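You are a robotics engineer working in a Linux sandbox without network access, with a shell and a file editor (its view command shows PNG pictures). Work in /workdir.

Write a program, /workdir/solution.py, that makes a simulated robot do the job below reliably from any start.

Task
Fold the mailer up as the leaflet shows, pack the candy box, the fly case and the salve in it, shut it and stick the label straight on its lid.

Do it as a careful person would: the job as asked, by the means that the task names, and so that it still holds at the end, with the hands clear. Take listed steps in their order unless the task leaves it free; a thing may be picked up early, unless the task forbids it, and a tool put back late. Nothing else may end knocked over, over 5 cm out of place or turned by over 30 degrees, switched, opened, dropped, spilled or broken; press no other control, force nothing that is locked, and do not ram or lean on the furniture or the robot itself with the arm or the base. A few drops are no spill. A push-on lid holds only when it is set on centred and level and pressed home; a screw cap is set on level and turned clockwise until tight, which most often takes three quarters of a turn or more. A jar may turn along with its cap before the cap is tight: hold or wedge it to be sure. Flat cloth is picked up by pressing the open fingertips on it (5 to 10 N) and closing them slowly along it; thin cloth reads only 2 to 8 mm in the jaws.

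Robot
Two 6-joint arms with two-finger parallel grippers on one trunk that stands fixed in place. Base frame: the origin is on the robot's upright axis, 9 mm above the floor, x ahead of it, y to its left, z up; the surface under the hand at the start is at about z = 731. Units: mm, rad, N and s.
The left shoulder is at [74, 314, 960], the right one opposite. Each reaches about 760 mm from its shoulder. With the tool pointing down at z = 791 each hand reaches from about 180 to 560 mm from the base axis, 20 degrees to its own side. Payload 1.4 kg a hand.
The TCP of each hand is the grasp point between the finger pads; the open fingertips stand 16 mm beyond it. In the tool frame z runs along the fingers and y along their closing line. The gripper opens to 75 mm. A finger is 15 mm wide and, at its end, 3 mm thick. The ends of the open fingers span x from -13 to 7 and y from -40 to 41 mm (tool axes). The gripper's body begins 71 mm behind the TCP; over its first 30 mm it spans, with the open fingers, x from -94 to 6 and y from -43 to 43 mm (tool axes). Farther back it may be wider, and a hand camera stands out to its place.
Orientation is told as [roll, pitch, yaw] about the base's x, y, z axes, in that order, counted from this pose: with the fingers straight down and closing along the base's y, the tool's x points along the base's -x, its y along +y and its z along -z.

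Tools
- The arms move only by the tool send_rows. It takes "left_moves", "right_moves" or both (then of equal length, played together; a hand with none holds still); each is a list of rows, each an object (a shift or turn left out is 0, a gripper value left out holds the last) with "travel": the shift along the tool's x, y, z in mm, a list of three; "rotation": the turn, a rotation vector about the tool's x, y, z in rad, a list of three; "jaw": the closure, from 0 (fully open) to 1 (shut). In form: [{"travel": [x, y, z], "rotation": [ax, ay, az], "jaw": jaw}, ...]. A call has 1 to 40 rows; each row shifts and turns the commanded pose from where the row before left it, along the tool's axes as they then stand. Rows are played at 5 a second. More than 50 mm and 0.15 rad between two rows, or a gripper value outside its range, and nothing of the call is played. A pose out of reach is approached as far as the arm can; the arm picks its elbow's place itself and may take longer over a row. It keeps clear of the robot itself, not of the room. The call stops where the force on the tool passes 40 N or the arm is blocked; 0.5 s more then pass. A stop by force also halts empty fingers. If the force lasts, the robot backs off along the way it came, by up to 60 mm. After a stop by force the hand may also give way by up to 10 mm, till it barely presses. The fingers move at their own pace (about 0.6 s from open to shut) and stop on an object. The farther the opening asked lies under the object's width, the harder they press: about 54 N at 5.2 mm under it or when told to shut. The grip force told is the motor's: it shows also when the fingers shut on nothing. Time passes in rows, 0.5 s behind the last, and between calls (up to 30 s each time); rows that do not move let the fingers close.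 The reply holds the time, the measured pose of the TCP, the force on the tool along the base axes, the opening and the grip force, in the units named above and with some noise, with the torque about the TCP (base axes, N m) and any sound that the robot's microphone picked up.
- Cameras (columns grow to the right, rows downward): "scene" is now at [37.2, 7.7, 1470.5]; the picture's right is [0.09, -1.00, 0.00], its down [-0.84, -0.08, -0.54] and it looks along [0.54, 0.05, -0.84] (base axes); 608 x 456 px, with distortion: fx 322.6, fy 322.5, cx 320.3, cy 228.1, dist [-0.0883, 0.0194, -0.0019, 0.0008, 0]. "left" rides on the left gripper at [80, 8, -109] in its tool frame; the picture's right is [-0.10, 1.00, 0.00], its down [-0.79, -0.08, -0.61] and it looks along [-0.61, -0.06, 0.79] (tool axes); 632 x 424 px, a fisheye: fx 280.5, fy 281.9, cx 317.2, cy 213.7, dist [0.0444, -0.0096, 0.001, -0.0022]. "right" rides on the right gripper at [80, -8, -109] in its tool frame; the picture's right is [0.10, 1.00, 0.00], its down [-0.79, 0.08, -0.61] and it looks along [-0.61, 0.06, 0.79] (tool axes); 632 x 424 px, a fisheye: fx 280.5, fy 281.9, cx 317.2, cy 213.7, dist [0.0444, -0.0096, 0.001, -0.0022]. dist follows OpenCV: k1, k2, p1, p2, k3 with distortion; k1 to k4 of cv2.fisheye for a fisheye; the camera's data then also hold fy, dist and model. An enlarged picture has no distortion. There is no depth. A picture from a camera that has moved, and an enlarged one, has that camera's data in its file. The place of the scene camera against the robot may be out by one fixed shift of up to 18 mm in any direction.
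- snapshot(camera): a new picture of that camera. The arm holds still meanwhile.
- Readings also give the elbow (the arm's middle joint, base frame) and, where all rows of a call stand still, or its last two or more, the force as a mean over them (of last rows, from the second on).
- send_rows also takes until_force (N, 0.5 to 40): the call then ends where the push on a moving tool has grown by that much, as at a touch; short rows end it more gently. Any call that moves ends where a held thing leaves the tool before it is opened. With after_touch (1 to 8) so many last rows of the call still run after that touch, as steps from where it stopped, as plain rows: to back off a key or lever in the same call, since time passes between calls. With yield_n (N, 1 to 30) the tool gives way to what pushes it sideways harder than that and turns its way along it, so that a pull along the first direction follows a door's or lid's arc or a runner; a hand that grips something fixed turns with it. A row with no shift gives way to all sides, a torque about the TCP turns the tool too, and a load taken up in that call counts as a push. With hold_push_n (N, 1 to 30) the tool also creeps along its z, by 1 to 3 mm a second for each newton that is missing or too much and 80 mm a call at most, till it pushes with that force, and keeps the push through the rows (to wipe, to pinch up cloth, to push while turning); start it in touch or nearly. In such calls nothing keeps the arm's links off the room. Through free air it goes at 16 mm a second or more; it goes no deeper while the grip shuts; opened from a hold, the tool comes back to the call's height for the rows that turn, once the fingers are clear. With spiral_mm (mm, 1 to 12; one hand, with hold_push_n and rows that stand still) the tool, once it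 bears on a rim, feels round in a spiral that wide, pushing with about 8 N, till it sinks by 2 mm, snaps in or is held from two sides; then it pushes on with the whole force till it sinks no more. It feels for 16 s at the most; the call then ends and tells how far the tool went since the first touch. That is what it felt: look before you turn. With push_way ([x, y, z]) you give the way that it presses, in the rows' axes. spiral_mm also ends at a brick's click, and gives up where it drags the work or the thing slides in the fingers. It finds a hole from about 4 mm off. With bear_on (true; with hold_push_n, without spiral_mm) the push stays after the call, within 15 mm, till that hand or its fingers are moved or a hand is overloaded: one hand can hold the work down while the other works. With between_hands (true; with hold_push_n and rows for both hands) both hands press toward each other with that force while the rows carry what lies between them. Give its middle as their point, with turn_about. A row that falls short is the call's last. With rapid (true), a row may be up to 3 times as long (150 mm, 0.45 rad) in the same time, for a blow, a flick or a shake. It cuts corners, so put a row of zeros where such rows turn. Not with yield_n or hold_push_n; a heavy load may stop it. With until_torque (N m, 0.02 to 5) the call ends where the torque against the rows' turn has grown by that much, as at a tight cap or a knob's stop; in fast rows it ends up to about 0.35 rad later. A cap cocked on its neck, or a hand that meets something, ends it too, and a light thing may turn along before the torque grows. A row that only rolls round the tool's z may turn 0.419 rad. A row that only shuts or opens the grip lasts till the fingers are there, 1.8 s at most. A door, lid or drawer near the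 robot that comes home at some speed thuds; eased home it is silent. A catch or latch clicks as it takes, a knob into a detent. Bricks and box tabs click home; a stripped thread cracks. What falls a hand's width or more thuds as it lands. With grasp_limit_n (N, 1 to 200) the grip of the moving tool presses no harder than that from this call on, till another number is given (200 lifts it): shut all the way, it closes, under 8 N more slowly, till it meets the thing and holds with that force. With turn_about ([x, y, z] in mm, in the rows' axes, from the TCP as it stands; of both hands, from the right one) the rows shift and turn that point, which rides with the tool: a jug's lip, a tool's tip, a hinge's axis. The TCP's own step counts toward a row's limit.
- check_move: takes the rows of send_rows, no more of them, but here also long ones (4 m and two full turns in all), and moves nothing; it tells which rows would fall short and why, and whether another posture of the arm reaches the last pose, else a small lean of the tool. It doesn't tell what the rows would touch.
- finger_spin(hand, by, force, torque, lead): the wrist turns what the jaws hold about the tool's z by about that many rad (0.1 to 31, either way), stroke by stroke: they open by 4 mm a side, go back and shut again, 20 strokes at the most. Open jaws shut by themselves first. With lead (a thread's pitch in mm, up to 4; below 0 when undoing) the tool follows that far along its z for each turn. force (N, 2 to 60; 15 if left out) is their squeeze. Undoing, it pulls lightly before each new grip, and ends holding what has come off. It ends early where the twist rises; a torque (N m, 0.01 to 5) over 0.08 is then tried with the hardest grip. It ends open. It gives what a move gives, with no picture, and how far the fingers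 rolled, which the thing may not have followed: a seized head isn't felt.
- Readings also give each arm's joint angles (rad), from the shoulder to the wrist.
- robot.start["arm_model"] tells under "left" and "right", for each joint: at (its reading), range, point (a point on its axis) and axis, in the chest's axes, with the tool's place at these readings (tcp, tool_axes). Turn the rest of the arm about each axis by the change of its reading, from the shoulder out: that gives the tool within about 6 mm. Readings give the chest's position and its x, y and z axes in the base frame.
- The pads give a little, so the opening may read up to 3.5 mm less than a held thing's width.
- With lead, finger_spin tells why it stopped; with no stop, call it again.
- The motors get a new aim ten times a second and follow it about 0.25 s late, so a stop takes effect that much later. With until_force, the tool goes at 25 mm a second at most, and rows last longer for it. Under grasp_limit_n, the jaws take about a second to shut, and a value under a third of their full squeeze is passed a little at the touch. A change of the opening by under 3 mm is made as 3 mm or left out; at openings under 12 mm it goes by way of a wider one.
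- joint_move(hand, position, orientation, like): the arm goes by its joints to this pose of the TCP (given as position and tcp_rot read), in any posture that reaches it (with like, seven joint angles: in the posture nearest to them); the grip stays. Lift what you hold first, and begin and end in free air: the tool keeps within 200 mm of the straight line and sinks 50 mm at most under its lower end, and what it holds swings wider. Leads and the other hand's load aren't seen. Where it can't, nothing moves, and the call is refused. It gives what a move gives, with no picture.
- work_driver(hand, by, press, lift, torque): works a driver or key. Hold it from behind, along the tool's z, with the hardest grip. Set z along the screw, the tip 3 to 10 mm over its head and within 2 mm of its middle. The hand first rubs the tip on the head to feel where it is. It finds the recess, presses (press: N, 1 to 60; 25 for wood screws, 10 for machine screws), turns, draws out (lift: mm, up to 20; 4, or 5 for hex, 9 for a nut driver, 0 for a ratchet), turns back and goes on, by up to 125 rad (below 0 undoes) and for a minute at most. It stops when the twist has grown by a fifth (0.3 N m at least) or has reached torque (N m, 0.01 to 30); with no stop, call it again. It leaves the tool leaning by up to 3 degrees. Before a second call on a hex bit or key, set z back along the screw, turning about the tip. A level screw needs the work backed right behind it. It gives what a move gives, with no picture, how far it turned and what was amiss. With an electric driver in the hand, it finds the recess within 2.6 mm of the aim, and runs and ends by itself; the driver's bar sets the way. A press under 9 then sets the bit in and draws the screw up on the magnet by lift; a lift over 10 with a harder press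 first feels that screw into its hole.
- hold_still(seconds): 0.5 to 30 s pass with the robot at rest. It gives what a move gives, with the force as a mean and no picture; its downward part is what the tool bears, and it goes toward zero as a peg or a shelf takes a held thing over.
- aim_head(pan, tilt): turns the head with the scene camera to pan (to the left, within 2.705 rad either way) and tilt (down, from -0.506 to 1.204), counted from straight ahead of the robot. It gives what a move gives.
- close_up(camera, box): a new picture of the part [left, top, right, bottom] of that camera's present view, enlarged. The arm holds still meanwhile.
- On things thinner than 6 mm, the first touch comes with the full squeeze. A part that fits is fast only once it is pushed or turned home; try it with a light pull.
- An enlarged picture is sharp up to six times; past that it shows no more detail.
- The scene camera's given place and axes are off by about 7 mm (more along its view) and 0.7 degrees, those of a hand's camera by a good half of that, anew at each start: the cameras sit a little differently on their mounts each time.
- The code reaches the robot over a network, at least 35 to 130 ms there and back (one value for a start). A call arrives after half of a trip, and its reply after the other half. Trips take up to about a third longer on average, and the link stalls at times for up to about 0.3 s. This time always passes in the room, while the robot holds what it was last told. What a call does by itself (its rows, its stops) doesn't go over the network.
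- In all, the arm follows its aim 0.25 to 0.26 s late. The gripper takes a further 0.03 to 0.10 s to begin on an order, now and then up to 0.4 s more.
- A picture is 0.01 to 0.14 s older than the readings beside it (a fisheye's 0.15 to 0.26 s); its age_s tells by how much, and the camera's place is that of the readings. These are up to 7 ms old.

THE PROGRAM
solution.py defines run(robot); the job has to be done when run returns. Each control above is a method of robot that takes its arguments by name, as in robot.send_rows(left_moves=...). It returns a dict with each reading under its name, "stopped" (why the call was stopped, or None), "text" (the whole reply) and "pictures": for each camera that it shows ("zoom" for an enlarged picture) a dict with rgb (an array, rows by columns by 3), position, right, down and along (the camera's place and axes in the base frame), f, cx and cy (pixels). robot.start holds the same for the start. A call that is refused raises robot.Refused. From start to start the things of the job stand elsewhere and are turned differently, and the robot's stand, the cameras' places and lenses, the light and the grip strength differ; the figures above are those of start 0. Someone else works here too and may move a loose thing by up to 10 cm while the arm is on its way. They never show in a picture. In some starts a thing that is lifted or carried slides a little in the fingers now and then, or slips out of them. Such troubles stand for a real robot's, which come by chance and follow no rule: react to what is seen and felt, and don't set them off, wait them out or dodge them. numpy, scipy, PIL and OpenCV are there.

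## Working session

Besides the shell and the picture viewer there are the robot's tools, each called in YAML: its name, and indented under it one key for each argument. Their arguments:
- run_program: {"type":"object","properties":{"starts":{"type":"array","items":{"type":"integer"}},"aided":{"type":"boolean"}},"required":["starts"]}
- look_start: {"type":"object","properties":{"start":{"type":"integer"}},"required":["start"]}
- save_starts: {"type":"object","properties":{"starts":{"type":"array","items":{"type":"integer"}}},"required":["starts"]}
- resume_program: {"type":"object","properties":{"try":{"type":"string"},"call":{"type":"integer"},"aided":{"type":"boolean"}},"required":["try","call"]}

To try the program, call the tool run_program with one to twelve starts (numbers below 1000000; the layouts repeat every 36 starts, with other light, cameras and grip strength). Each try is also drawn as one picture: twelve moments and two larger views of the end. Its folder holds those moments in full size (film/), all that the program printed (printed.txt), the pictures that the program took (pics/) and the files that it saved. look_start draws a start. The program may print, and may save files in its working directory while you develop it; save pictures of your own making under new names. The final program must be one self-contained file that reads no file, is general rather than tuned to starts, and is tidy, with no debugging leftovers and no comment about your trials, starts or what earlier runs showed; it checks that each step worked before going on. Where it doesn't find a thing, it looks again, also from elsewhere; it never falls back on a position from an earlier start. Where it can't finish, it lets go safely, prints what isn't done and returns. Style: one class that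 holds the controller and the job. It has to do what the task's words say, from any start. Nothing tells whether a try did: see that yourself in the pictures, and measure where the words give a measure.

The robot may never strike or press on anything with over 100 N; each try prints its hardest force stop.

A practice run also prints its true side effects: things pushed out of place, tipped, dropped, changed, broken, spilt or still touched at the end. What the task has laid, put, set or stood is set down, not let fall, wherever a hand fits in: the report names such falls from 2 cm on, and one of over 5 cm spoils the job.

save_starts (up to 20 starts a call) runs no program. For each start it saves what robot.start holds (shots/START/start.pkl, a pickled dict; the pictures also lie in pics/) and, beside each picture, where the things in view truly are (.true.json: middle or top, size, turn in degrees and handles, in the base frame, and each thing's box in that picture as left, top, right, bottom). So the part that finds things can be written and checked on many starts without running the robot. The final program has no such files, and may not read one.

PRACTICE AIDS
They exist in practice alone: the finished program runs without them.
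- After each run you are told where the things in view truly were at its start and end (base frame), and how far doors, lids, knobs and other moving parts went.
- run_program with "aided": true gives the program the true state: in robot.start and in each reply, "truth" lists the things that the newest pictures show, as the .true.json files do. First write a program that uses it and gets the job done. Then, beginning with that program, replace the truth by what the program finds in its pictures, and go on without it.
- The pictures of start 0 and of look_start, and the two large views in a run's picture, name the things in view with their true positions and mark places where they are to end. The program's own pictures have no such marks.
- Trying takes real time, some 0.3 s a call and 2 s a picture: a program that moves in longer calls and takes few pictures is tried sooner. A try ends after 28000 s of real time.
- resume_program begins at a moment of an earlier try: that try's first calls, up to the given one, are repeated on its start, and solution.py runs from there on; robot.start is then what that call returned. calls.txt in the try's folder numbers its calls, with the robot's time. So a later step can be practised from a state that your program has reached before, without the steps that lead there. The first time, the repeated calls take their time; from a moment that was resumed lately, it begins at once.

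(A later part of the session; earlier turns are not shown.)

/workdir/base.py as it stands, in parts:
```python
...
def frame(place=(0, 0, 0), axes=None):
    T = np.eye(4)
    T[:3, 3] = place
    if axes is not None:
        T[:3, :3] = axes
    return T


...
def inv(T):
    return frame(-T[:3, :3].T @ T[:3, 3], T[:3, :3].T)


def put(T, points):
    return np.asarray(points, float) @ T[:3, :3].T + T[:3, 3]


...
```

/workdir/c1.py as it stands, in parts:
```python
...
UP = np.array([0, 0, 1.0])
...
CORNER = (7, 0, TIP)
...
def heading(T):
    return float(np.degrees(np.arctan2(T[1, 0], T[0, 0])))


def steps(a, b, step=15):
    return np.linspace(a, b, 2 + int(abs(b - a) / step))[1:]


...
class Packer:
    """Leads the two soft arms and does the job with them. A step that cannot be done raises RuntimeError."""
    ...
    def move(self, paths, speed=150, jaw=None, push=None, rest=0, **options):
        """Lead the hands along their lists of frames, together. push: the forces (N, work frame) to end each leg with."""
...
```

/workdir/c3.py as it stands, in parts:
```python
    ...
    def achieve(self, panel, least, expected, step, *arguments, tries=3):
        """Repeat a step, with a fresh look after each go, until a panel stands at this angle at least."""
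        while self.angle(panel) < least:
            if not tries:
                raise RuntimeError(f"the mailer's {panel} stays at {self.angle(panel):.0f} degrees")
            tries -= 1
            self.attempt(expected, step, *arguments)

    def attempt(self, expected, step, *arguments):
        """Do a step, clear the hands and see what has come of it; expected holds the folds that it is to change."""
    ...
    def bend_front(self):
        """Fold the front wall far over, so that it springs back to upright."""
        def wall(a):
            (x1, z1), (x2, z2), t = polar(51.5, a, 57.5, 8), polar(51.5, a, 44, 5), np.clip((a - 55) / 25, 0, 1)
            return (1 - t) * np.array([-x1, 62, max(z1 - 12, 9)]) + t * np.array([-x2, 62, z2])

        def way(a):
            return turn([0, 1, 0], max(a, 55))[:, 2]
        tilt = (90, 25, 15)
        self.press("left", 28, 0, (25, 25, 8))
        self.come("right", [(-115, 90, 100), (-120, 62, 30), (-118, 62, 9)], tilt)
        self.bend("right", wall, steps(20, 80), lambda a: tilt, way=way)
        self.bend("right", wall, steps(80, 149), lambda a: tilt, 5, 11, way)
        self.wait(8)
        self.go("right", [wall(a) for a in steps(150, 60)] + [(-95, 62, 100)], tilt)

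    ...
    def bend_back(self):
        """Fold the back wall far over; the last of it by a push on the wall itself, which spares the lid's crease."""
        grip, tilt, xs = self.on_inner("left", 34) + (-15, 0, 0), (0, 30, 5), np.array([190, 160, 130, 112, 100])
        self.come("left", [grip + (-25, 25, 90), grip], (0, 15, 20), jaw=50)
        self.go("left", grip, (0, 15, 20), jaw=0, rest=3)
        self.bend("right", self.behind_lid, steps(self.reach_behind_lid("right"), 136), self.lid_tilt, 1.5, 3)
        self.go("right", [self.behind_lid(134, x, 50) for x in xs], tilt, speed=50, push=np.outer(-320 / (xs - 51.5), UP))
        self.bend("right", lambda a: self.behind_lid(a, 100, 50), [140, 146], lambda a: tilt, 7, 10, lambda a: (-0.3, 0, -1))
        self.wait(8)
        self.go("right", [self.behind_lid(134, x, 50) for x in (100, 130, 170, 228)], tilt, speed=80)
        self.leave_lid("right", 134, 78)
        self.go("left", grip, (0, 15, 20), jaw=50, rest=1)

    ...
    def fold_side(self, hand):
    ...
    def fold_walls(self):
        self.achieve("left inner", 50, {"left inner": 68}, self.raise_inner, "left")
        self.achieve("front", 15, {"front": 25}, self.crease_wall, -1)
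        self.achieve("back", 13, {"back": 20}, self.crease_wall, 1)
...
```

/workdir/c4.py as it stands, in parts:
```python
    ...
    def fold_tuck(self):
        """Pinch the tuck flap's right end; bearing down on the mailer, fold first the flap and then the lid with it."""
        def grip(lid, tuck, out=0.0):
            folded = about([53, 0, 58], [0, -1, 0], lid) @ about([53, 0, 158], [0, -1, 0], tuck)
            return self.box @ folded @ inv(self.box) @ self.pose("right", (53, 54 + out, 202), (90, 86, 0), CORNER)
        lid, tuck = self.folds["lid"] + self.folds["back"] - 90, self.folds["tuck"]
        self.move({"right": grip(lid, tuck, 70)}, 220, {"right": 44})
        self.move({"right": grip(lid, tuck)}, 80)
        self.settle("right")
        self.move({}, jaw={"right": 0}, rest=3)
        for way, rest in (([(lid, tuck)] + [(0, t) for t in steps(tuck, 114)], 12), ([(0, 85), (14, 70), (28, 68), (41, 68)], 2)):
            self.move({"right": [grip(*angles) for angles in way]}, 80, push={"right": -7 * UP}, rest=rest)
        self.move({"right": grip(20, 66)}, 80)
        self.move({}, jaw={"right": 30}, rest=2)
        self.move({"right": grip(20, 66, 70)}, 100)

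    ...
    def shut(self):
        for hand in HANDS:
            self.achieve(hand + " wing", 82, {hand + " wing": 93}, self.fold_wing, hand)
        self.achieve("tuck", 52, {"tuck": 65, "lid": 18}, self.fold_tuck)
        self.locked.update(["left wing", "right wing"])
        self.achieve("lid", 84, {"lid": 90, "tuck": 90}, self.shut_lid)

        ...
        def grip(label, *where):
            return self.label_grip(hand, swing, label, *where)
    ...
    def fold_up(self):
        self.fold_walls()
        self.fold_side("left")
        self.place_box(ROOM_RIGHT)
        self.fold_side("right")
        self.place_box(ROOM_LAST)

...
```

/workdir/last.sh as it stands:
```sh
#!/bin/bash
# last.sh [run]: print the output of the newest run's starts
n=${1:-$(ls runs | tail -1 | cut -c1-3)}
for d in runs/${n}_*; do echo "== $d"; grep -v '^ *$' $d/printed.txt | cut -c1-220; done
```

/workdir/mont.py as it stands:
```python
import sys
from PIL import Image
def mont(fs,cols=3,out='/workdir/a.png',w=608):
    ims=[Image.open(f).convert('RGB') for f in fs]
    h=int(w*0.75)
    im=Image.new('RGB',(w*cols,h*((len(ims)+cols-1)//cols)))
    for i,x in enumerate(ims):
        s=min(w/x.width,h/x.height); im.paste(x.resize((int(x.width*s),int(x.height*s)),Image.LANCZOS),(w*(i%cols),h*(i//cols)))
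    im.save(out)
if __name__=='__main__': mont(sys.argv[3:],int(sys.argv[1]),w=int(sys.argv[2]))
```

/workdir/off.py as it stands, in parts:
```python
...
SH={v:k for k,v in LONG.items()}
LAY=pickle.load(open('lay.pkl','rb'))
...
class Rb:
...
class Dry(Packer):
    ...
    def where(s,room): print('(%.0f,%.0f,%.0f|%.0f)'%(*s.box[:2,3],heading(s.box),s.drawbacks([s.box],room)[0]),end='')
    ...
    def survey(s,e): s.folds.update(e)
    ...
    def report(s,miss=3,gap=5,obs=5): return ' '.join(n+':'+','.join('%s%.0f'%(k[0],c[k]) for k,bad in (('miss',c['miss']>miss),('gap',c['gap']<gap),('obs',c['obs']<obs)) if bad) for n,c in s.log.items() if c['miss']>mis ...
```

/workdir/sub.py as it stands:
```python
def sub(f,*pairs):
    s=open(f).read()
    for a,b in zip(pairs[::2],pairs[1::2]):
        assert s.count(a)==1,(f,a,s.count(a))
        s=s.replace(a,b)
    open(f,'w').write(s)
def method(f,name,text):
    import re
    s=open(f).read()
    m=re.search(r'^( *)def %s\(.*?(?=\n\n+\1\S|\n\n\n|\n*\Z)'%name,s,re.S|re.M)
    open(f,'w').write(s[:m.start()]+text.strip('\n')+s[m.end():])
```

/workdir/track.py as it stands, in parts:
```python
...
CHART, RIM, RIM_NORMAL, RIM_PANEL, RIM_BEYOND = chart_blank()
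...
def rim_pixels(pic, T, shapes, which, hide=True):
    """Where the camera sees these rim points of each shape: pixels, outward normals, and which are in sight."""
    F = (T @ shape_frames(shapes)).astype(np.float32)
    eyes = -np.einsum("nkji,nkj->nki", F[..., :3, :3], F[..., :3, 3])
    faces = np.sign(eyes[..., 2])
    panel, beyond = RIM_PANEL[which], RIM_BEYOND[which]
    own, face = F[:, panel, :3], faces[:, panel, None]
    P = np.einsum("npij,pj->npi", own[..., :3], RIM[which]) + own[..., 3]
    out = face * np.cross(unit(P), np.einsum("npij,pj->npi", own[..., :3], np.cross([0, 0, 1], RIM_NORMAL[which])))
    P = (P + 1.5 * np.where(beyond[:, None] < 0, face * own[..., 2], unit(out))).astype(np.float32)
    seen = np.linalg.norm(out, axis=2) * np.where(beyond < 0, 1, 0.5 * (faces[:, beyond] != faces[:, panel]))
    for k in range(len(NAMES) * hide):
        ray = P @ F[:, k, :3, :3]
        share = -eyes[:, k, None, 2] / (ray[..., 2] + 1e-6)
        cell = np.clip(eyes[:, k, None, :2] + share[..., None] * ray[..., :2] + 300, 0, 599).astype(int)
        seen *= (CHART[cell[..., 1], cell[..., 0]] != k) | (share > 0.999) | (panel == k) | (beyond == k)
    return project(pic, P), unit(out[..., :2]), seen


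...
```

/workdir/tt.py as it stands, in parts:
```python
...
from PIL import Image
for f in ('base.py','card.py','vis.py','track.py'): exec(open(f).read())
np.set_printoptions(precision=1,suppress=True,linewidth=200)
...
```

resume_program:
  try: "080_start9"
  call: 610
  aided: true

```text
start 9: the program ran to its end; ended at 1325 s after 112 calls; force stops 0; side effects: none; picture: runs/081_start9/film.png
truly, at the start (base frame, mm): mailer middle [466.0, -45.0, 741.0], turned -86.0 degrees; candy box middle [498.0, 421.0, 748.0], turned 57.0 degrees; mailer inside top [470.0, -44.0, 742.0], turned -86.0 degrees; fly case middle [532.0, 279.0, 748.0], turned 175.0 degrees; salve middle [419.0, 302.0, 748.0], turned 92.0 degrees; label middle [478.0, -323.0, 814.0], turned -120.0 degrees; mailer left inner wall middle [454.0, 141.0, 741.0], turned to -0.0 degrees (shut 90.0, open 0.0); mailer left front ear middle [380.0, 62.0, 741.0], turned to -0.0 degrees (shut 90.0, open 0.0); mailer left wall top middle [456.0, 110.0, 741.0], turned to -0.0 degrees (shut 90.0, open 0.0); mailer left outer wall middle [458.0, 78.0, 741.0], turned to -0.0 degrees (shut 90.0, open 0.0); label feeder middle [517.0, -345.0, 777.0], turned -120.0 degrees; mailer left back ear middle [538.0, 73.0, 741.0], turned to 0.0 degrees (shut 90.0, open 0.0); mailer front wall middle [386.0, -50.0, 741.0], turned to 0.0 degrees (shut 90.0, open 0.0); mailer right inner wall middle [479.0, -230.0, 741.0], turned to -0.0 degrees (shut 90.0, open 0.0); mailer right front ear middle [395.0, -162.0, 741.0], turned to -0.0 degrees (shut 90.0, open 0.0); mailer left lid wing middle [619.0, 69.0, 741.0], turned to 0.0 degrees (shut 90.0, open 0.0)
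truly, at the end (base frame, mm): mailer middle [433.0, 38.0, 741.0], turned -86.0 degrees; candy box middle [450.0, 8.0, 751.0], turned -85.0 degrees; mailer inside top [437.0, 38.0, 742.0], turned -86.0 degrees; fly case middle [439.0, 38.0, 768.0], turned 95.0 degrees; salve middle [442.0, 79.0, 751.0], turned 33.0 degrees; label middle [432.0, 17.0, 798.0], turned -86.0 degrees; label feeder middle [517.0, -345.0, 777.0], turned -120.0 degrees; mailer left wall top middle [427.0, 127.0, 799.0], turned to 84.6 degrees (shut 90.0, open 0.0); mailer left front ear middle [397.0, 125.0, 769.0], turned to 89.4 degrees (shut 90.0, open 0.0); mailer left outer wall middle [426.0, 131.0, 770.0], turned to 89.5 degrees (shut 90.0, open 0.0); mailer left inner wall middle [427.0, 124.0, 771.0], turned to 94.7 degrees (shut 90.0, open 0.0); mailer left lid wing middle [428.0, 118.0, 775.0], turned to 93.7 degrees (shut 90.0, open 0.0); mailer left back ear middle [455.0, 129.0, 768.0], turned to 89.5 degrees (shut 90.0, open 0.0)
truly, parts that move: mailer left inner wall turns from 90 (shut) to 0 (open) degrees: -0 at the start, -0 to 134.5 on the way, 94.7 at the end; mailer left front ear turns from 90 (shut) to 0 (open) degrees: -0 at the start, -28.4 to 155.8 on the way, 89.4 at the end; mailer left wall top turns from 90 (shut) to 0 (open) degrees: -0 at the start, -0.1 to 92.2 on the way, 84.6 at the end; mailer left outer wall turns from 90 (shut) to 0 (open) degrees: -0 at the start, -0 to 90.5 on the way, 89.5 at the end; mailer left back ear turns from 90 (shut) to 0 (open) degrees: 0 at the start, -36.4 to 147.6 on the way, 89.5 at the end; mailer front wall turns from 90 (shut) to 0 (open) degrees: 0 at the start, 0 to 147.1 on the way, 89.3 at the end; mailer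 right inner wall turns from 90 (shut) to 0 (open) degrees: -0 at the start, -0.1 to 132 on the way, 93 at the end; mailer right front ear turns from 90 (shut) to 0 (open) degrees: -0 at the start, -28.4 to 164.7 on the way, 89.4 at the end
```

```bash
cd /workdir && ./last.sh; cat runs/081*/trace.txt | head -70
```

```text
== runs/081_start9
[621 fold_tuck] 1139s lid~31 tuck=56~52 Rw~83 | err -0,-0,0.1 at 454,32,6
[642 shut_lid] 1186s lid~76 tuck~71 | err -0,-0,-0.2 at 451,36,2
[665 shut_lid] 1235s lid~93 tuck~82 | err -1,-1,0.0 at 434,35,4
  # label by right 0 -1.4156474234773668
[694 stick_label] 1284s | err 0,0,0.2 at 433,35,4
[722 smooth_label] 1325s | err -0,-1,0.2 at 433,35,4
611 fold_tuck:6 R 51,122,212 e -3,-2,4 F -6,-2,0 w44.2 | lid=-1
612 fold_tuck:7 R 54,51,210 e -1,-2,1 F 3,0,-0 w44.2 | 
613 settle:9 R 53,53,210 e -1,-0,1 F -0,-0,0 w44.2 | 
614 fold_tuck:9 R 53,53,210 e -1,-0,1 F -1,-0,0 w1.9 | 
615 fold_tuck:11 R -1,52,140 e -8,-1,3 F -3,2,9 w2.2 | lid=10 tuck=106 x=449 y=36 yaw=9
616 fold_tuck:11 R -73,51,102 e -12,-2,-15 F -0,-0,4 w2.6 | lid=60 tuck=44 x=454 z=745 tilt=3
617 fold_tuck:12 R -34,53,156 e -2,-1,0 F -1,-1,-0 w1.9 | lid=28 tuck=56 z=741 yaw=6 tilt=0
618 fold_tuck:13 R -33,53,157 e -1,-1,2 F -1,-0,0 w29.8 | 
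619 fold_tuck:14 R -33,123,157 e -1,-0,1 F 2,-1,-2 w29.8 | 
620 withdraw:5 R -267,407,249 e -1,-0,-1 F -2,-2,-4 w29.8 | 
622 shut_lid:13 R 17,168,150 e -3,-2,0 F -8,0,-1 w0.0 | 
623 shut_lid:13 R 70,107,73 e -2,-3,3 F 1,-0,2 w0.0 | 
624 shut_lid:14 L -39,110,217 e 1,0,-3 F -5,1,-2 w29.8 | 
625 fork:6 L -8,19,167 e 1,0,-1 F 1,-0,0 w60.8  R 70,107,73 e -2,-3,3 F -1,0,1 w0.0 | 
626 fork:6 L -13,20,141 e 0,2,1 F 0,1,3 w60.8  R 70,107,73 e -2,-3,3 F 0,0,0 w0.0 | lid=30
627 fork:6 L -19,13,129 e -0,2,-4 F 6,-0,1 w53.8  R 70,107,73 e -2,-3,3 F 1,0,2 w0.0 | lid=41 tuck=62
628 fork:6 L -37,6,109 e -5,3,-6 F -0,-0,1 w50.9  R 70,107,73 e -2,-3,3 F 0,1,1 w0.0 | lid=50 tuck=75
629 shut_lid:19 R 62,-10,44 e -6,-2,2 F -5,2,1 w0.0 | 
630 shut_lid:20 R 61,-11,43 e 1,-3,1 F 10,-3,-2 w0.0 | 
631 fork:6 L -32,5,104 e 2,6,-3 F 3,-1,1 w50.9  R 64,-9,43 e 4,-1,1 F 3,-1,-1 w0.0 | lid=53 tuck=88
632 fork:6 L -34,2,100 e -3,4,-4 F -1,0,1 w50.9  R 65,-9,44 e 5,-1,2 F 4,-0,-1 w0.0 | tuck=96
633 fork:6 L -34,0,95 e -4,4,-5 F 2,-2,1 w48.0  R 57,-13,43 e -3,-5,1 F -4,2,0 w0.0 | lid=56 tuck=103
634 fork:6 L -36,-0,91 e -4,5,-4 F -0,-0,2 w48.0  R 63,-9,46 e 3,-1,4 F 2,-0,1 w0.0 | lid=58 tuck=107
635 fork:6 L -39,-3,77 e -1,4,-0 F -5,2,5 w53.1  R 66,-9,47 e 6,-1,5 F 7,-1,0 w0.0 | lid=65 tuck=113
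636 shut_lid:26 L -44,-10,76 e -1,1,-3 F -3,2,3 w43.2  R 73,28,62 e -2,-2,2 F -8,2,0 w0.0 | lid=76 tuck=101 x=457 y=34 yaw=3
637 shut_lid:28 R 27,191,137 e -3,1,-3 F -2,-0,-2 w0.0 | 
638 shut_lid:29 L -53,-5,61 e -4,2,-4 F -3,2,6 w43.2 | lid=91 tuck=88 x=451 y=39
640 shut_lid:31 L -53,192,142 e -2,-1,-3 F -2,1,-1 w43.2 | 
641 withdraw:5 L -201,390,251 e -0,0,1 F -1,-1,-3 w43.2  R -280,405,250 e 0,-2,0 F 1,1,-0 w0.0 | 
643 shut_lid:13 R 17,168,151 e -3,-2,1 F -6,-0,-1 w0.0 | 
644 shut_lid:13 R 69,107,72 e -3,-3,2 F -2,1,2 w0.0 | 
645 shut_lid:14 L -43,110,219 e -3,-0,-1 F -2,0,1 w43.2 | 
646 fork:6 L -55,-4,91 e -3,2,-2 F -1,1,1 w60.2  R 69,107,73 e -3,-3,3 F -0,-0,1 w0.0 | 
647 settle:9 L -55,-5,90 e -3,1,-3 F -4,3,-0 w60.2 | 
648 settle:9 L -52,-6,92 e -0,1,-1 F -2,1,1 w60.2 | 
649 fork:6 L -55,-2,58 e -3,5,-5 F -0,1,1 w60.2  R 69,107,73 e -3,-3,3 F -1,1,1 w0.0 | 
650 fork:6 L -61,0,56 e -10,7,-12 F -3,-0,-1 w60.2  R 69,107,73 e -3,-3,3 F 0,1,1 w0.0 | 
651 fork:6 L -50,-0,59 e 1,7,-8 F 2,-2,-0 w60.2  R 69,107,73 e -3,-3,3 F -0,1,1 w0.0 | 
652 shut_lid:19 R 64,-12,46 e -4,-4,4 F -4,3,1 w0.0 | 
653 shut_lid:20 R 59,-11,41 e -1,-3,-1 F 6,-3,-1 w0.0 | x=448
654 fork:6 L -29,6,99 e 4,7,-8 F -1,-1,-2 w51.2  R 57,-10,41 e -3,-2,-1 F -0,0,-1 w0.0 | yaw=1
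655 fork:6 L -25,6,98 e 7,9,-6 F 3,-1,-0 w51.2  R 59,-10,43 e -1,-2,1 F 3,-1,-0 w0.0 | 
656 fork:6 L -27,5,94 e 4,9,-6 F 2,-0,1 w48.0  R 58,-10,42 e -2,-2,0 F 4,-2,-1 w0.0 | 
657 fork:6 L -31,3,88 e 0,9,-7 F -0,0,1 w48.0  R 58,-10,42 e -2,-2,0 F 2,-1,-0 w0.0 | 
658 fork:6 L -34,1,78 e 5,8,1 F 0,4,9 w53.1  R 58,-10,42 e -2,-2,0 F 2,-0,0 w0.0 | 
659 shut_lid:26 L -49,0,64 e -6,11,-15 F -3,2,2 w43.8  R 73,29,57 e -2,-1,-3 F -2,-0,-1 w0.0 | x=435 yaw=4
660 shut_lid:28 R 28,189,136 e -2,-1,-4 F 7,0,-0 w0.0 | 
661 shut_lid:29 L -44,1,63 e 5,8,-2 F -1,2,8 w44.2 | 
663 shut_lid:31 L -52,194,145 e -1,1,0 F -2,-1,-2 w43.8 | 
664 withdraw:5 L -223,372,251 e -2,-1,1 F -2,-1,-3 w43.8  R -252,425,252 e 2,-1,2 F -1,1,-1 w0.0 | 
668 stick_label:14 R -33,324,153 e 0,-2,-0 F -0,0,2 w30.1 | 
669 stick_label:15 R -29,328,80 e -2,-2,-1 F -2,-2,3 w30.1 | 
670 settle:9 R -29,331,79 e -1,1,-1 F -1,-1,2 w30.1 | 
671 settle:9 R -28,328,80 e -0,-2,-1 F 0,0,1 w30.1 | 
672 settle:9 R -29,330,80 e -2,0,-1 F 0,-1,-2 w30.1 | 
673 settle:9 R -30,330,79 e -3,0,-1 F -0,-1,2 w30.1 | 
674 stick_label:17 R -3,345,79 e -2,-3,-0 F -2,-2,2 w30.1 | 
675 settle:9 R 0,347,80 e 1,-1,1 F 0,-1,1 w30.1 | 
676 settle:9 R 0,348,79 e 0,0,-0 F 1,0,0 w30.1 | 
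677 stick_label:19 R 2,349,82 e 2,1,2 F -1,-2,-0 w0.3 | 
678 stick_label:20 R 16,360,158 e -2,-1,-1 F -0,0,-4 w0.3 | 
679 stick_label:28 R -17,19,146 e -2,-1,4 F -2,6,1 w0.3 | 
680 stick_label:30 L 9,81,49 e -1,1,-1 F -4,1,-0 w0.0 | 
681 stick_label:31 R -16,-3,48 e -2,-3,4 F 0,-0,2 w0.3 | 
682 settle:9 R -16,-0,43 e -1,-0,-2 F -1,2,1 w0.3 | 
683 settle:9 R -15,-1,44 e -0,-1,-0 F 2,-3,-2 w0.3 | 
684 settle:9 R -18,3,41 e -3,3,-3 F 2,-1,-1 w0.3 | 
685 settle:9 R -15,-0,45 e -1,-0,0 F 0,-2,-2 w0.3 | 
686 stick_label:33 R -27,-2,9 e -2,-2,4 F 1,-1,2 w0.3 | 
687 dab:1 L 11,-2,10 e -4,3,-3 F 1,1,2 w0.0 | 
```

```bash
cd /workdir && rm -f a.png; python3 mont.py 3 530 runs/081_start9/v_*.png $(ls runs/081_start9/film/* | tail -1); ls runs/081_start9/film; tail -n +71 runs/081*/trace.txt | head -16; ls -l --time-style=full-iso runs/081_start9/{solution.py,621*,722*,film.png}
```

```text
00_0s.png
01_51s.png
02_92s.png
03_152s.png
04_218s.png
05_343s.png
06_472s.png
07_683s.png
08_801s.png
09_986s.png
10_1157s.png
11_1325s.png
688 dab:2 L 10,-3,6 e -5,1,3 F -2,1,10 w0.0 | x=433 y=37
689 stick_label:36 R -24,0,14 e -2,0,-0 F 1,-0,-2 w20.2 | 
690 stick_label:37 R -63,-1,14 e -3,-1,-1 F 0,2,-1 w20.2 | 
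691 stick_label:38 R -63,-0,61 e -1,-0,1 F -1,1,-2 w20.2 | 
692 stick_label:39 L 3,56,64 e -2,1,-1 F 2,-2,-1 w0.0 | 
693 withdraw:5 L -195,401,189 e 0,3,-1 F -2,0,-3 w0.0  R -246,400,190 e -1,-0,-0 F -2,-2,-1 w20.2 | 
696 smooth_label:2 L -1,56,73 e -1,1,-2 F -5,2,-0 w0.0 | 
697 dab:1 L -4,-4,10 e -4,1,-3 F 1,1,1 w0.0 | 
698 dab:2 L -3,-3,6 e -3,2,3 F -0,2,11 w0.0 | 
699 smooth_label:5 L -4,-6,16 e -4,-1,-1 F 3,-0,-2 w0.0 | 
700 dab:1 L -29,-5,15 e -2,0,2 F 1,0,1 w0.0 | 
701 dab:2 L -33,-0,4 e -6,5,1 F -2,3,12 w0.0 | 
702 smooth_label:5 L -30,-4,11 e -3,1,-6 F 0,2,-2 w0.0 | 
703 dab:1 L -30,17,12 e -2,2,-1 F 1,-0,0 w0.0 | 
704 dab:2 L -32,21,3 e -4,6,-0 F -1,4,11 w0.0 | 
705 smooth_label:5 L -31,16,15 e -3,1,-2 F 0,1,-3 w0.0 | 
-rw-r--r-- 1 agent agent   14150 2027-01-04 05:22:40.998561116 +0000 runs/081_start9/621_fold_tuck.state
-rw-r--r-- 1 agent agent   13825 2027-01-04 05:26:51.871199244 +0000 runs/081_start9/722_smooth_label.state
-rw-r--r-- 1 agent agent 1597148 1970-01-01 00:00:00.000000000 +0000 runs/081_start9/film.png
-rw-r--r-- 1 agent agent  102871 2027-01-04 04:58:52.921318887 +0000 runs/081_start9/solution.py
```

View /workdir/a.png

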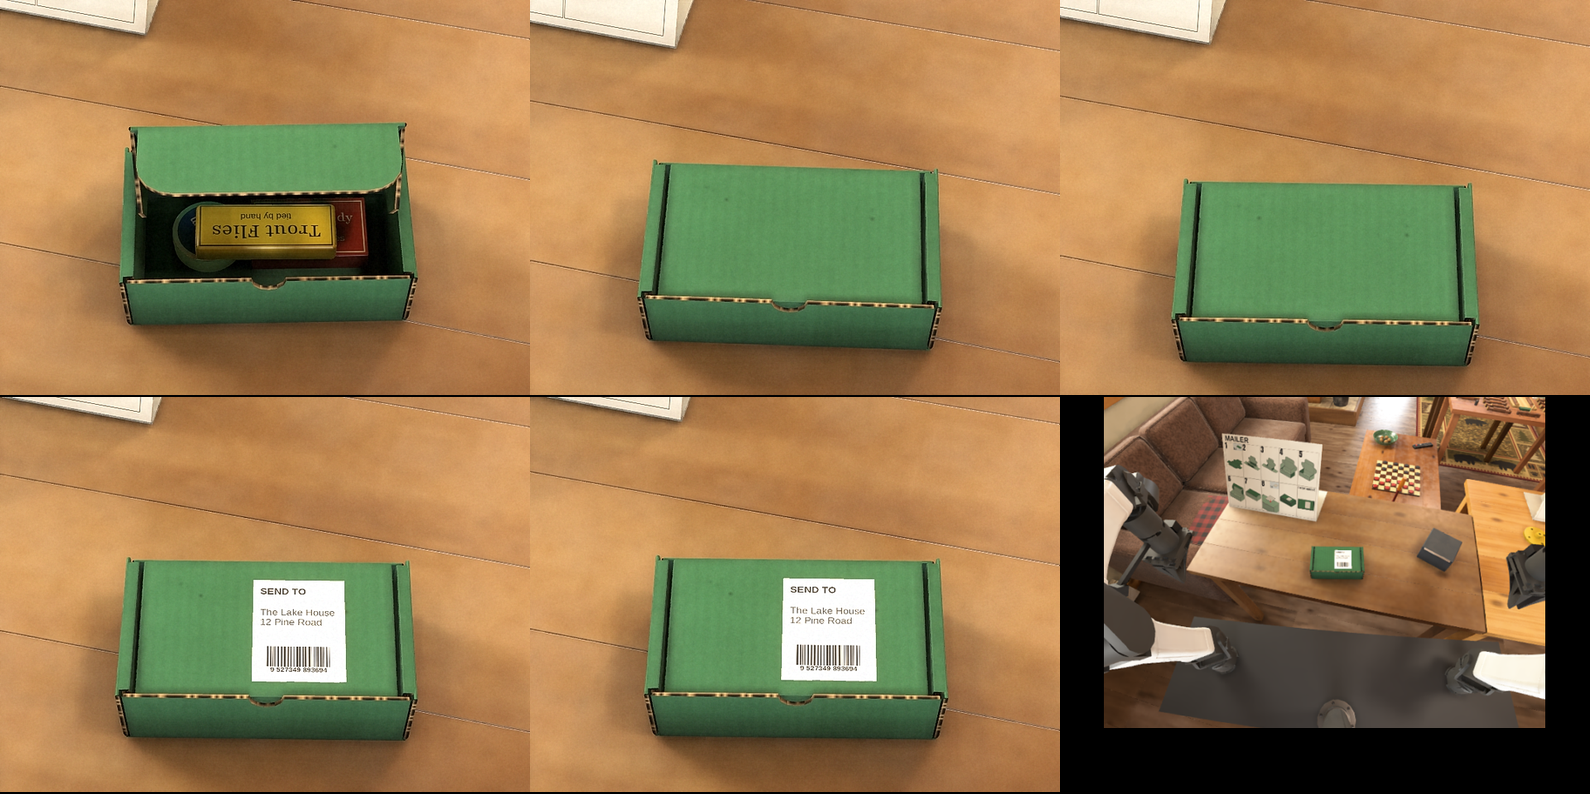

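```bash
cd /workdir
python3 - <<'EOF'
from sub import *
sub('c4.py','(90, 86, 0), CORNER)','(90, 85 - 0.3 * out, 0), CORNER)',
'''        for way, rest in (([(lid, tuck)] + [(0, t) for t in steps(tuck, 114)], 12), ([(0, 85), (14, 70), (28, 68), (41, 68)], 2)):
            self.move({"right": [grip(*angles) for angles in way]}, 80, push={"right": -7 * UP}, rest=rest)
        self.move({"right": grip(20, 66)}, 80)
''','''        self.move({"right": [grip(lid, tuck)] + [grip(0, t) for t in steps(tuck, 114)]}, 80, push={"right": -6 * UP}, rest=12)
        self.move({"right": [grip(a, 114 - a) for a in (14, 28, 41)]}, 80, push={"right": np.outer([-4.5, -3.3, -2.5], UP)})
        self.move({"right": grip(20, 62)}, 80)
''','grip(20, 66, 70)','grip(20, 60, 70)')
EOF
cat > tr.py <<'EOF'
# re-run survey on saved looks, compare with truth (from pkl + trace)
exec(open('off.py').read())
from PIL import Image
SHORT={'mailer front wall':'F','mailer back wall':'B','mailer lid':'lid','mailer tuck flap':'tuck'}
for _a,_b in (('left','L'),('right','R')):
    SHORT.update({f'mailer {_a} front ear':_b+'fe',f'mailer {_a} back ear':_b+'be',f'mailer {_a} outer wall':_b+'o',f'mailer {_a} wall top':_b+'t',f'mailer {_a} inner wall':_b+'i',f'mailer {_a} lid wing':_b+'w'})
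def load(f):
    d=pickle.load(open(f[:-4]+'.pkl','rb')); d['pic']['rgb']=np.array(Image.open(f[:-4]+'.png').convert('RGB')); return d
def resurvey(f):
    d=load(f); j=Packer(Rb()); b=d['before']; j.box,j.folds,j.locked=b['box'],b['folds'],b['locked']; j.look=lambda *a:d['pic']; j.note=lambda *a:None
    if j.locked: j.locked|={'back'}; j.folds['back']=89.5
    try: j.survey(b['expected'])
    except RuntimeError: print('FAIL',end=' ')
    return j,d
def drawn(j,d):
    im=d['pic']['rgb'].copy(); p,n,seen=rim_pixels(d['pic'],d['pic']['T']@j.box,np.array([[0,*j.folds.values(),0,0]]),np.ones(len(RIM),bool))
    for q in p[0][seen[0]>0]: cv2.circle(im,tuple(int(v+.5) for v in q),1,(255,0,255),-1)
    return im
if __name__=='__main__':
  for f in sys.argv[1:]:
    j,d=resurvey(f); t={v:d['truth'][k]['now'] for k,v in SHORT.items() if k in d['truth']}
    print(f[5:-4],*['%s=%.0f'%(SH[k],v)+('(%.0f)'%t[SH[k]] if SH[k] in t else '') for k,v in j.folds.items() if k not in j.locked and abs(v)>3])
EOF
OMP_NUM_THREADS=1 python3 tr.py runs/080_start9/v_{111,132,147,202,236,253,267,286,303,319,345,448,492,610}*.png runs/081*/v_*.png
python3 - <<'EOF'
from sub import *
sub('track.py','''    seen = np.linalg.norm(out, axis=2) * np.where(beyond < 0, 1, 0.5 * (faces[:, beyond] != faces[:, panel]))
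''','''    bent = np.abs(shapes[:, np.maximum(panel, beyond)]) > 45
    seen = np.linalg.norm(out, axis=2) * np.where(beyond < 0, 1, np.where(faces[:, beyond] != faces[:, panel], 0.5, 0.3 * bent))
''')
EOF
echo; OMP_NUM_THREADS=1 python3 tr.py runs/080_start9/v_{111,132,147,202,236,253,267,286,303,319,345,448,492,610}*.png runs/081*/v_*.png
```

```text
080_start9/v_111_crease_wall_1 F=25 B=19 Li=78(71)
080_start9/v_132_bend_front F=94 B=16 Li=77(71)
080_start9/v_147_lift_back F=86 B=36 Lfe=-13(-13) Li=78(71) Rfe=-12(-13)
080_start9/v_202_bend_back F=75 B=90 lid=7 Lfe=-14(-13) Li=76(70) Rfe=-13(-13)
080_start9/v_236_fold_ear_l_1 F=76 B=82 Lfe=-14(-13) Lbe=87 Li=68(63) Rfe=-13(-13) Rbe=-24
080_start9/v_253_fold_ear_l_- F=78 B=82 Lfe=93(91) Lbe=87 Li=68(63) Rfe=-13(-13) Rbe=-24
080_start9/v_267_nudge_walls_l F=86 B=88 Lfe=93(91) Lbe=88 Li=68(63) Rfe=-14(-13) Rbe=-24
080_start9/v_286_pull_side_l F=86 B=88 Lfe=92(91) Lbe=87 Lo=43(45) Li=38(28) Rfe=-14(-13) Rbe=-24
080_start9/v_303_roll_side_l F=86 B=88 Lfe=92(89) Lbe=95 Lo=50(52) Lt=47(28) Li=55(72) Rfe=-13(-13) Rbe=-24
080_start9/v_319_crease_top_l F=86 B=88 Lfe=92(89) Lbe=95 Lo=53(52) Lt=46(52) Li=75(65) Rfe=-14(-13) Rbe=-24
080_start9/v_345_seat_tab_l F=87 B=90 Lfe=89(89) Lbe=91 Lo=91 Lt=91(79) Li=101 Rfe=-13(-13) Rbe=-24
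080_start9/v_448_roll_side_r Rfe=97 Rbe=84 Ro=50 Rt=49 Ri=53
080_start9/v_492_seat_tab_r Rfe=98 Rbe=80 Ro=91 Rt=91 Ri=102
080_start9/v_610_fold_wing_r Lw=96(94) Rw=95
081_start9/v_621_fold_tuck lid=31 tuck=52(56) Lw=96(94) Rw=83
081_start9/v_642_shut_lid lid=77 tuck=71
081_start9/v_665_shut_lid lid=93 tuck=82
081_start9/v_694_stick_label lid=94 tuck=82
081_start9/v_722_smooth_label lid=95 tuck=81

080_start9/v_111_crease_wall_1 F=25 B=19 Li=78(71)
080_start9/v_132_bend_front F=94 B=16 Li=77(71)
080_start9/v_147_lift_back F=86 B=36 Lfe=-13(-13) Li=78(71) Rfe=-12(-13)
080_start9/v_202_bend_back F=75 B=90 lid=7 Lfe=-13(-13) Li=77(70) Rfe=-13(-13)
080_start9/v_236_fold_ear_l_1 F=76 B=82 Lfe=-14(-13) Lbe=87 Li=68(63) Rfe=-13(-13) Rbe=-24
080_start9/v_253_fold_ear_l_- F=78 B=82 Lfe=93(91) Lbe=87 Li=67(63) Rfe=-13(-13) Rbe=-24
080_start9/v_267_nudge_walls_l F=86 B=88 Lfe=93(91) Lbe=88 Li=68(63) Rfe=-14(-13) Rbe=-24
080_start9/v_286_pull_side_l F=86 B=88 Lfe=92(91) Lbe=88 Lo=43(45) Li=38(28) Rfe=-13(-13) Rbe=-24
080_start9/v_303_roll_side_l F=86 B=88 Lfe=92(89) Lbe=95 Lo=50(52) Lt=49(28) Li=52(72) Rfe=-14(-13) Rbe=-24
080_start9/v_319_crease_top_l F=86 B=88 Lfe=90(89) Lbe=95 Lo=53(52) Lt=46(52) Li=75(65) Rfe=-13(-13) Rbe=-24
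080_start9/v_345_seat_tab_l F=87 B=90 Lfe=89(89) Lbe=88 Lo=91 Lt=90(79) Li=102 Rfe=-13(-13) Rbe=-24
080_start9/v_448_roll_side_r Rfe=97 Rbe=84 Ro=50 Rt=50 Ri=51
080_start9/v_492_seat_tab_r Rfe=98 Rbe=80 Ro=91 Rt=89 Ri=90
080_start9/v_610_fold_wing_r Lw=96(94) Rw=95
081_start9/v_621_fold_tuck lid=31 tuck=52(56) Lw=96(94) Rw=83
081_start9/v_642_shut_lid lid=93 tuck=82
081_start9/v_665_shut_lid lid=93 tuck=82
081_start9/v_694_stick_label lid=93 tuck=82
081_start9/v_722_smooth_label lid=93 tuck=82
```

```bash
cd /workdir && python3 - <<'EOF'
from sub import *
sub('c3.py','[140, 146], lambda a: tilt, 7, 10,','[141, 149], lambda a: tilt, 7, 12,','steps(80, 149), lambda a: tilt, 5, 11, way','steps(80, 152), lambda a: tilt, 5, 12, way',
'''        self.achieve("front", 80, {"front": 85, "left front ear": -8, "right front ear": -8}, self.bend_front)
        self.achieve("back", 30, {"back": 39}, self.lift_back)
        self.achieve("back", 80, {"back": 85, "left back ear": -8, "right back ear": -8}, self.bend_back)''','''        front, back = ({wall: 87, f"left {wall} ear": -10, f"right {wall} ear": -10} for wall in ("front", "back"))
        self.achieve("front", 60, front, self.bend_front)
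        self.achieve("back", 30, {"back": 39}, self.lift_back)
        self.achieve("front", 82, front, self.bend_front)
        self.achieve("back", 83, back, self.bend_back)''')
EOF
cat > t.py <<'EOF'
exec(open('off.py').read())
import matplotlib; matplotlib.use('Agg'); import matplotlib.pyplot as plt
EOF
python3 t.py 2>&1 | tail -1
cat > t.py <<'EOF'
exec(open('off.py').read())
j=Dry(445,20,0); j.place_box=lambda r:None
j.fold_up(); j.folds['back']=89.5; j.shut(); j.attempt({},j.smooth_label,j.box@frame([0,-20,60]))
for n,c in j.log.items():
    b=np.vstack(c['balls']); low=b[b[:,2]-b[:,3]<85]; r=low[low[:,1]<0]; l=b[(b[:,1]>90)&(b[:,2]<300)]
    s='%-15s'%n
    # right extent for low balls, by x band
    s+=' R'+''.join('%5.0f'%max([0,*(r[:,3]-r[:,1])[np.abs(r[:,0]-x)<25+r[:,3]/2]]) for x in range(-150,251,50))
    # forward extent (less the leaflet's lean) for left balls, by y band
    f=l[:,0]+l[:,3]-0.3*np.maximum(l[:,2]-20,0)
    s+='  L'+''.join('%5.0f'%max([-99,*f[l[:,1]+0.7*l[:,3]>y]]) for y in range(150,351,50))
    print(s)
for s in range(36):
    l=LAY[s]; t=l['T']['label']; print(s,'edge %.0f/%.0f leaf %.0f,%.0f/%.0f label %.0f,%.0f/%.0f box %.0f,%.0f'%(-put(inv(l['E']),[0,0,0])[0],heading(l['E']),*l['leaf'][:2,3],heading(l['leaf']),*t['centre'][:2],t['yaw']+90,*l['box'][:2,3]))
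EOF
OMP_NUM_THREADS=1 python3 t.py
```

```text
ModuleNotFoundError: No module named 'matplotlib'
raise_innerl    R    0    0  170  111   86    0    0    0    0  L   78   78   50  -55  -99
crease_wall-    R    0  179   82    0    0    0    0    0    0  L  104   64  -44  -90  -99
crease_wall1    R    0    0    0   71  180   78    0    0    0  L  102   79  -99  -99  -99
bend_front      R  215  215   90   85    0    0    0    0    0  L  -10  -54  -97  -99  -99
lift_back       R    0    0   14    0  168  175  194  219  224  L  -98  -99  -99  -99  -99
bend_back       R    0    0   64  139  140   96    0  135  135  L   10   10  -32  -95  -99
fold_earl1      R   78   76  107  115   74    0    0    0    0  L   80   69   69   40  -99
fold_earl-      R   78   76  107  115   74    0    0    0    0  L   15   15  -27  -72  -99
nudge_wallsl    R   76   76  105  113   72    0    0    0    0  L   96   96   85  -99  -99
pull_sidel      R   75   75  104  112   72    0    0    0    0  L   24   24    1  -89  -99
roll_sidel      R   75   75  104  112   72    0    0    0    0  L   -7   -7   -7  -82  -99
crease_topl     R   75   75  104  112   72    0    0    0    0  L  -18  -35  -52  -64  -99
seat_tabl       R   74   74  103  111   71    0    0    0    0  L    0  -76  -99  -99  -99
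press_topl      R    0    0    0    0    0    0    0    0    0  L  -66  -89  -99  -99  -99
raise_innerr    R  243    0  266  266  266    0    0    0    0  L  -78  -99  -99  -99  -99
fold_earr1      R    0  115  191  286  289  289    0    0    0  L  -64  -99  -99  -99  -99
fold_earr-      R  288  288  278  253    0    0    0    0    0  L  -80  -99  -99  -99  -99
pull_sider      R    0    0    0  194  194    0    0    0    0  L  -78  -99  -99  -99  -99
roll_sider      R  109    0   98  191    0    0    0    0    0  L  -78  -99  -99  -99  -99
crease_topr     R    0    0    0  159    0    0    0    0    0  L  -78  -99  -99  -99  -99
seat_tabr       R  112    0  101  117   99    0    0    0    0  L  -78  -99  -99  -99  -99
press_topr      R    0    0    0   96    0    0    0    0    0  L  -99  -99  -99  -99  -99
fold_wingl      R  114  101  117  102    0    0    0    0    0  L   87   87   85   47  -17
fold_wingr      R    0    0    0    0    0    0    0    0    0  L  -67  -76  -99  -99  -99
fold_tuck       R  296  296  245  161    0    0    0    0    0  L  -99  -99  -99  -99  -99
shut_lid        R    0    0   16    0  289  289    0    0    0  L    3  -63  -66  -92  -95
smooth_label    R    0    0   50   51   50    0    0    0    0  L   12  -36  -99  -99  -99
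0 edge 315/-9 leaf 703,171/-9 label 427,-286/22 box 456,27
1 edge 191/2 leaf 508,188/5 label 383,-327/23 box 334,-14
2 edge 180/-1 leaf 550,300/-1 label 338,-286/24 box 307,38
3 edge 209/-1 leaf 507,265/8 label 517,-245/7 box 372,61
4 edge 218/-6 leaf 588,135/-6 label 468,-217/-32 box 414,31
5 edge 248/-6 leaf 620,227/-6 label 475,-306/31 box 421,7
6 edge 352/-10 leaf 705,44/-7 label 567,-363/-42 box 468,-123
7 edge 288/12 leaf 575,353/12 label 607,-137/25 box 339,132
8 edge 201/6 leaf 499,302/9 label 431,-227/-31 box 342,111
9 edge 289/-8 leaf 659,134/-8 label 478,-323/-30 box 466,-45
10 edge 187/0 leaf 504,214/3 label 474,-291/22 box 273,-8
11 edge 357/9 leaf 640,105/9 label 627,-377/41 box 480,-120
12 edge 220/-15 leaf 603,67/-12 label 237,-380/0 box 359,-144
13 edge 270/3 leaf 588,280/3 label 622,-206/37 box 385,66
14 edge 249/8 leaf 566,243/8 label 549,-284/-11 box 369,-6
15 edge 335/1 leaf 661,149/1 label 585,-271/-3 box 463,20
16 edge 314/-8 leaf 659,25/1 label 438,-424/0 box 433,-141
17 edge 313/-4 leaf 665,75/-4 label 469,-368/-35 box 477,-100
18 edge 228/-10 leaf 597,90/-10 label 260,-344/0 box 539,-32
19 edge 286/-11 leaf 657,58/-11 label 467,-404/-36 box 394,-104
20 edge 176/1 leaf 462,304/7 label 371,-239/13 box 445,122
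21 edge 339/4 leaf 607,129/1 label 658,-233/-26 box 489,-39
22 edge 183/-1 leaf 531,181/-1 label 275,-318/11 box 411,75
23 edge 330/14 leaf 637,229/14 label 599,-354/51 box 459,-22
24 edge 285/-9 leaf 642,58/-9 label 425,-437/12 box 486,-141
25 edge 314/5 leaf 629,179/5 label 534,-305/3 box 448,85
26 edge 208/2 leaf 483,386/11 label 434,-160/27 box 377,163
27 edge 246/-13 leaf 603,1/-16 label 490,-433/12 box 401,-152
28 edge 213/-1 leaf 526,293/-1 label 399,-206/-30 box 503,26
29 edge 294/5 leaf 587,242/-7 label 574,-238/-28 box 408,-18
30 edge 235/-1 leaf 585,101/-1 label 524,-293/29 box 360,-78
31 edge 236/-9 leaf 592,23/-9 label 405,-332/-37 box 351,-152
32 edge 248/-9 leaf 623,175/-9 label 483,-214/-22 box 426,133
33 edge 193/12 leaf 500,227/15 label 551,-189/-22 box 339,0
34 edge 303/1 leaf 638,249/1 label 593,-174/14 box 419,33
35 edge 250/3 leaf 589,263/3 label 484,-276/16 box 383,83
```

```bash
cd /workdir && cat > t.py <<'EOF'
exec(open('off.py').read())
for y in map(int,sys.argv[1:]):
  for x in (410,445):
    for a in (-10,0,10,20):
        j=Dry(x,y,a); j.folds.update(back=89.5,front=89.5); j.locked={'back'}
        j.fold_side('right'); j.shut(); print(x,y,a,j.report(8,0,0),[(n,c.get('miss@')) for n,c in j.log.items() if c['miss']>8 and n=='shut_lid'])
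EOF
(OMP_NUM_THREADS=1 python3 t.py -100 -40 20 > o1.txt &  OMP_NUM_THREADS=1 python3 t.py 90 160 230 > o2.txt; wait; cat o1.txt o2.txt)
cat > t2.py <<'EOF'
exec(open('off.py').read())
for y in (20,130,220):
  j=Dry(445,y,y/20); j.folds.update(back=89.5,front=89.5); j.locked={'back'}; j.fold_side('right'); j.shut()
  for n,c in j.log.items():
    b=np.vstack(c['balls']); 
    if n in('raise_innerr','fold_earr1','fold_earr-','fold_tuck','shut_lid','pull_sider'): print(y,'%-14s'%n,*['%4.0f'%min([999,*(b[:,2]-b[:,3])[b[:,1]-0.6*b[:,3]<-w]]) for w in range(120,321,20)])
EOF
OMP_NUM_THREADS=1 python3 t2.py
```

```text
410 -100 -10 fold_tuck:m38 []
410 -100 0 fold_tuck:m24 []
410 -100 10 fold_tuck:m94,o-6 []
410 -100 20 fold_earr1:m10 fold_wingr:o-2 fold_tuck:m81 shut_lid:m14 [('shut_lid', ('r', 763))]
445 -100 -10 fold_tuck:m29 []
445 -100 0 fold_tuck:m18 []
445 -100 10 fold_tuck:m61 []
445 -100 20 fold_earr1:m10 fold_wingr:m11 fold_tuck:m54 shut_lid:m17 [('shut_lid', ('r', 763))]
410 -40 -10 fold_tuck:m30 []
410 -40 0 fold_tuck:m29 []
410 -40 10 fold_tuck:m18 []
410 -40 20 fold_wingr:o-2 fold_tuck:m58 shut_lid:m9 [('shut_lid', ('r', 763))]
445 -40 -10 fold_tuck:m24 []
445 -40 0 fold_tuck:m21 []
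445 -40 10 fold_tuck:m13 []
445 -40 20 fold_wingr:m10 fold_tuck:m37 shut_lid:m33 [('shut_lid', ('r', 763))]
410 20 -10 fold_tuck:m23 []
410 20 0 fold_tuck:m22 []
410 20 10 fold_tuck:m18 []
410 20 20 fold_wingr:o-2 fold_tuck:m12 []
445 20 -10 fold_tuck:m19 shut_lid:m9 [('shut_lid', ('l', 1442))]
445 20 0 fold_tuck:m17 []
445 20 10 fold_tuck:m11 []
445 20 20 fold_wingr:m10 fold_tuck:m15 shut_lid:m23 [('shut_lid', ('r', 1445))]
410 90 -10 fold_tuck:m17 shut_lid:m16 [('shut_lid', ('l', 1442))]
410 90 0 fold_tuck:m15 []
410 90 10 fold_tuck:m12 []
410 90 20 fold_wingr:o-2 fold_tuck:m8 []
445 90 -10 fold_tuck:m14 shut_lid:m18 [('shut_lid', ('l', 1442))]
445 90 0 fold_tuck:m11 []
445 90 10  []
445 90 20 raise_innerr:m14 fold_tuck:m10 shut_lid:m9 [('shut_lid', ('r', 1445))]
410 160 -10 fold_tuck:m11 shut_lid:m27 [('shut_lid', ('l', 1442))]
410 160 0 fold_tuck:m9 shut_lid:m16 [('shut_lid', ('l', 1442))]
410 160 10  []
410 160 20 raise_innerr:m15 fold_wingr:o-2 []
445 160 -10 fold_tuck:m9 shut_lid:m28 [('shut_lid', ('l', 1442))]
445 160 0 shut_lid:m17 [('shut_lid', ('l', 1442))]
445 160 10  []
445 160 20 raise_innerr:m9 fold_wingr:m10 fold_tuck:m11 shut_lid:m13 [('shut_lid', ('r', 1458))]
410 230 -10 crease_topr:m13 press_topr:m11 fold_wingl:m14 shut_lid:m39 [('shut_lid', ('l', 1442))]
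410 230 0 crease_topr:m10 fold_wingl:m8 shut_lid:m28 [('shut_lid', ('l', 1442))]
410 230 10 raise_innerr:m17 shut_lid:m17 [('shut_lid', ('l', 1442))]
410 230 20 raise_innerr:m11 fold_wingr:m9,o-2 fold_tuck:m8 shut_lid:m17 [('shut_lid', ('r', 1451))]
445 230 -10 pull_sider:m8 crease_topr:m16 press_topr:m14 fold_wingl:m14 shut_lid:m39 [('shut_lid', ('l', 1442))]
445 230 0 pull_sider:m8 crease_topr:m13 press_topr:m12 shut_lid:m28 [('shut_lid', ('l', 1442))]
445 230 10 raise_innerr:m9 pull_sider:m9 crease_topr:m11 press_topr:m10 shut_lid:m18 [('shut_lid', ('r', 1451))]
445 230 20 raise_innerr:m17 pull_sider:m11 crease_topr:m10 press_topr:m9 fold_wingr:m15 fold_tuck:m14 shut_lid:m25 [('shut_lid', ('r', 1451))]
20 raise_innerr     -2   -2   -2   -2   -2   -2   80   80  168  181  181
20 fold_earr1        9   19   48   48   62   62   62   62   62  126  171
20 fold_earr-       10   21   52   52   52   52   52   52   92  131  181
20 pull_sider       34   34   34   47  100  100  136  178  183  183  212
20 fold_tuck        47   47   70   70   72   74   76   83   85  152  157
20 shut_lid         37   37   37   46   46   55   55   65   65  126  126
130 raise_innerr     -2   -2   -2   -2   -2   -2   80   80  144  168  168
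130 fold_earr1        9   19   48   48   62   62   62   62   62  126  171
130 fold_earr-       10   21   52   52   52   52   52   52   92  131  170
130 pull_sider       34   34   34   47  100  100  136  148  171  171  171
130 fold_tuck        40   40   61   61   61   61   61   61   61  135  144
130 shut_lid         37   37   37   46   46   55   55   65   65  126  126
220 raise_innerr     -2   -2   -2   -2   -2   -2   79   80  140  160  160
220 fold_earr1        9   19   48   48   62   62   62   62   62  126  165
220 fold_earr-       10   21   52   52   52   52   52   52   92  131  166
220 pull_sider       34   34   34   47  100  100  136  144  163  163  163
220 fold_tuck        32   32   39   39   39   39   39   39   39   79  143
220 shut_lid         13   13   13   30   30   45   45   58   58  126  126
```

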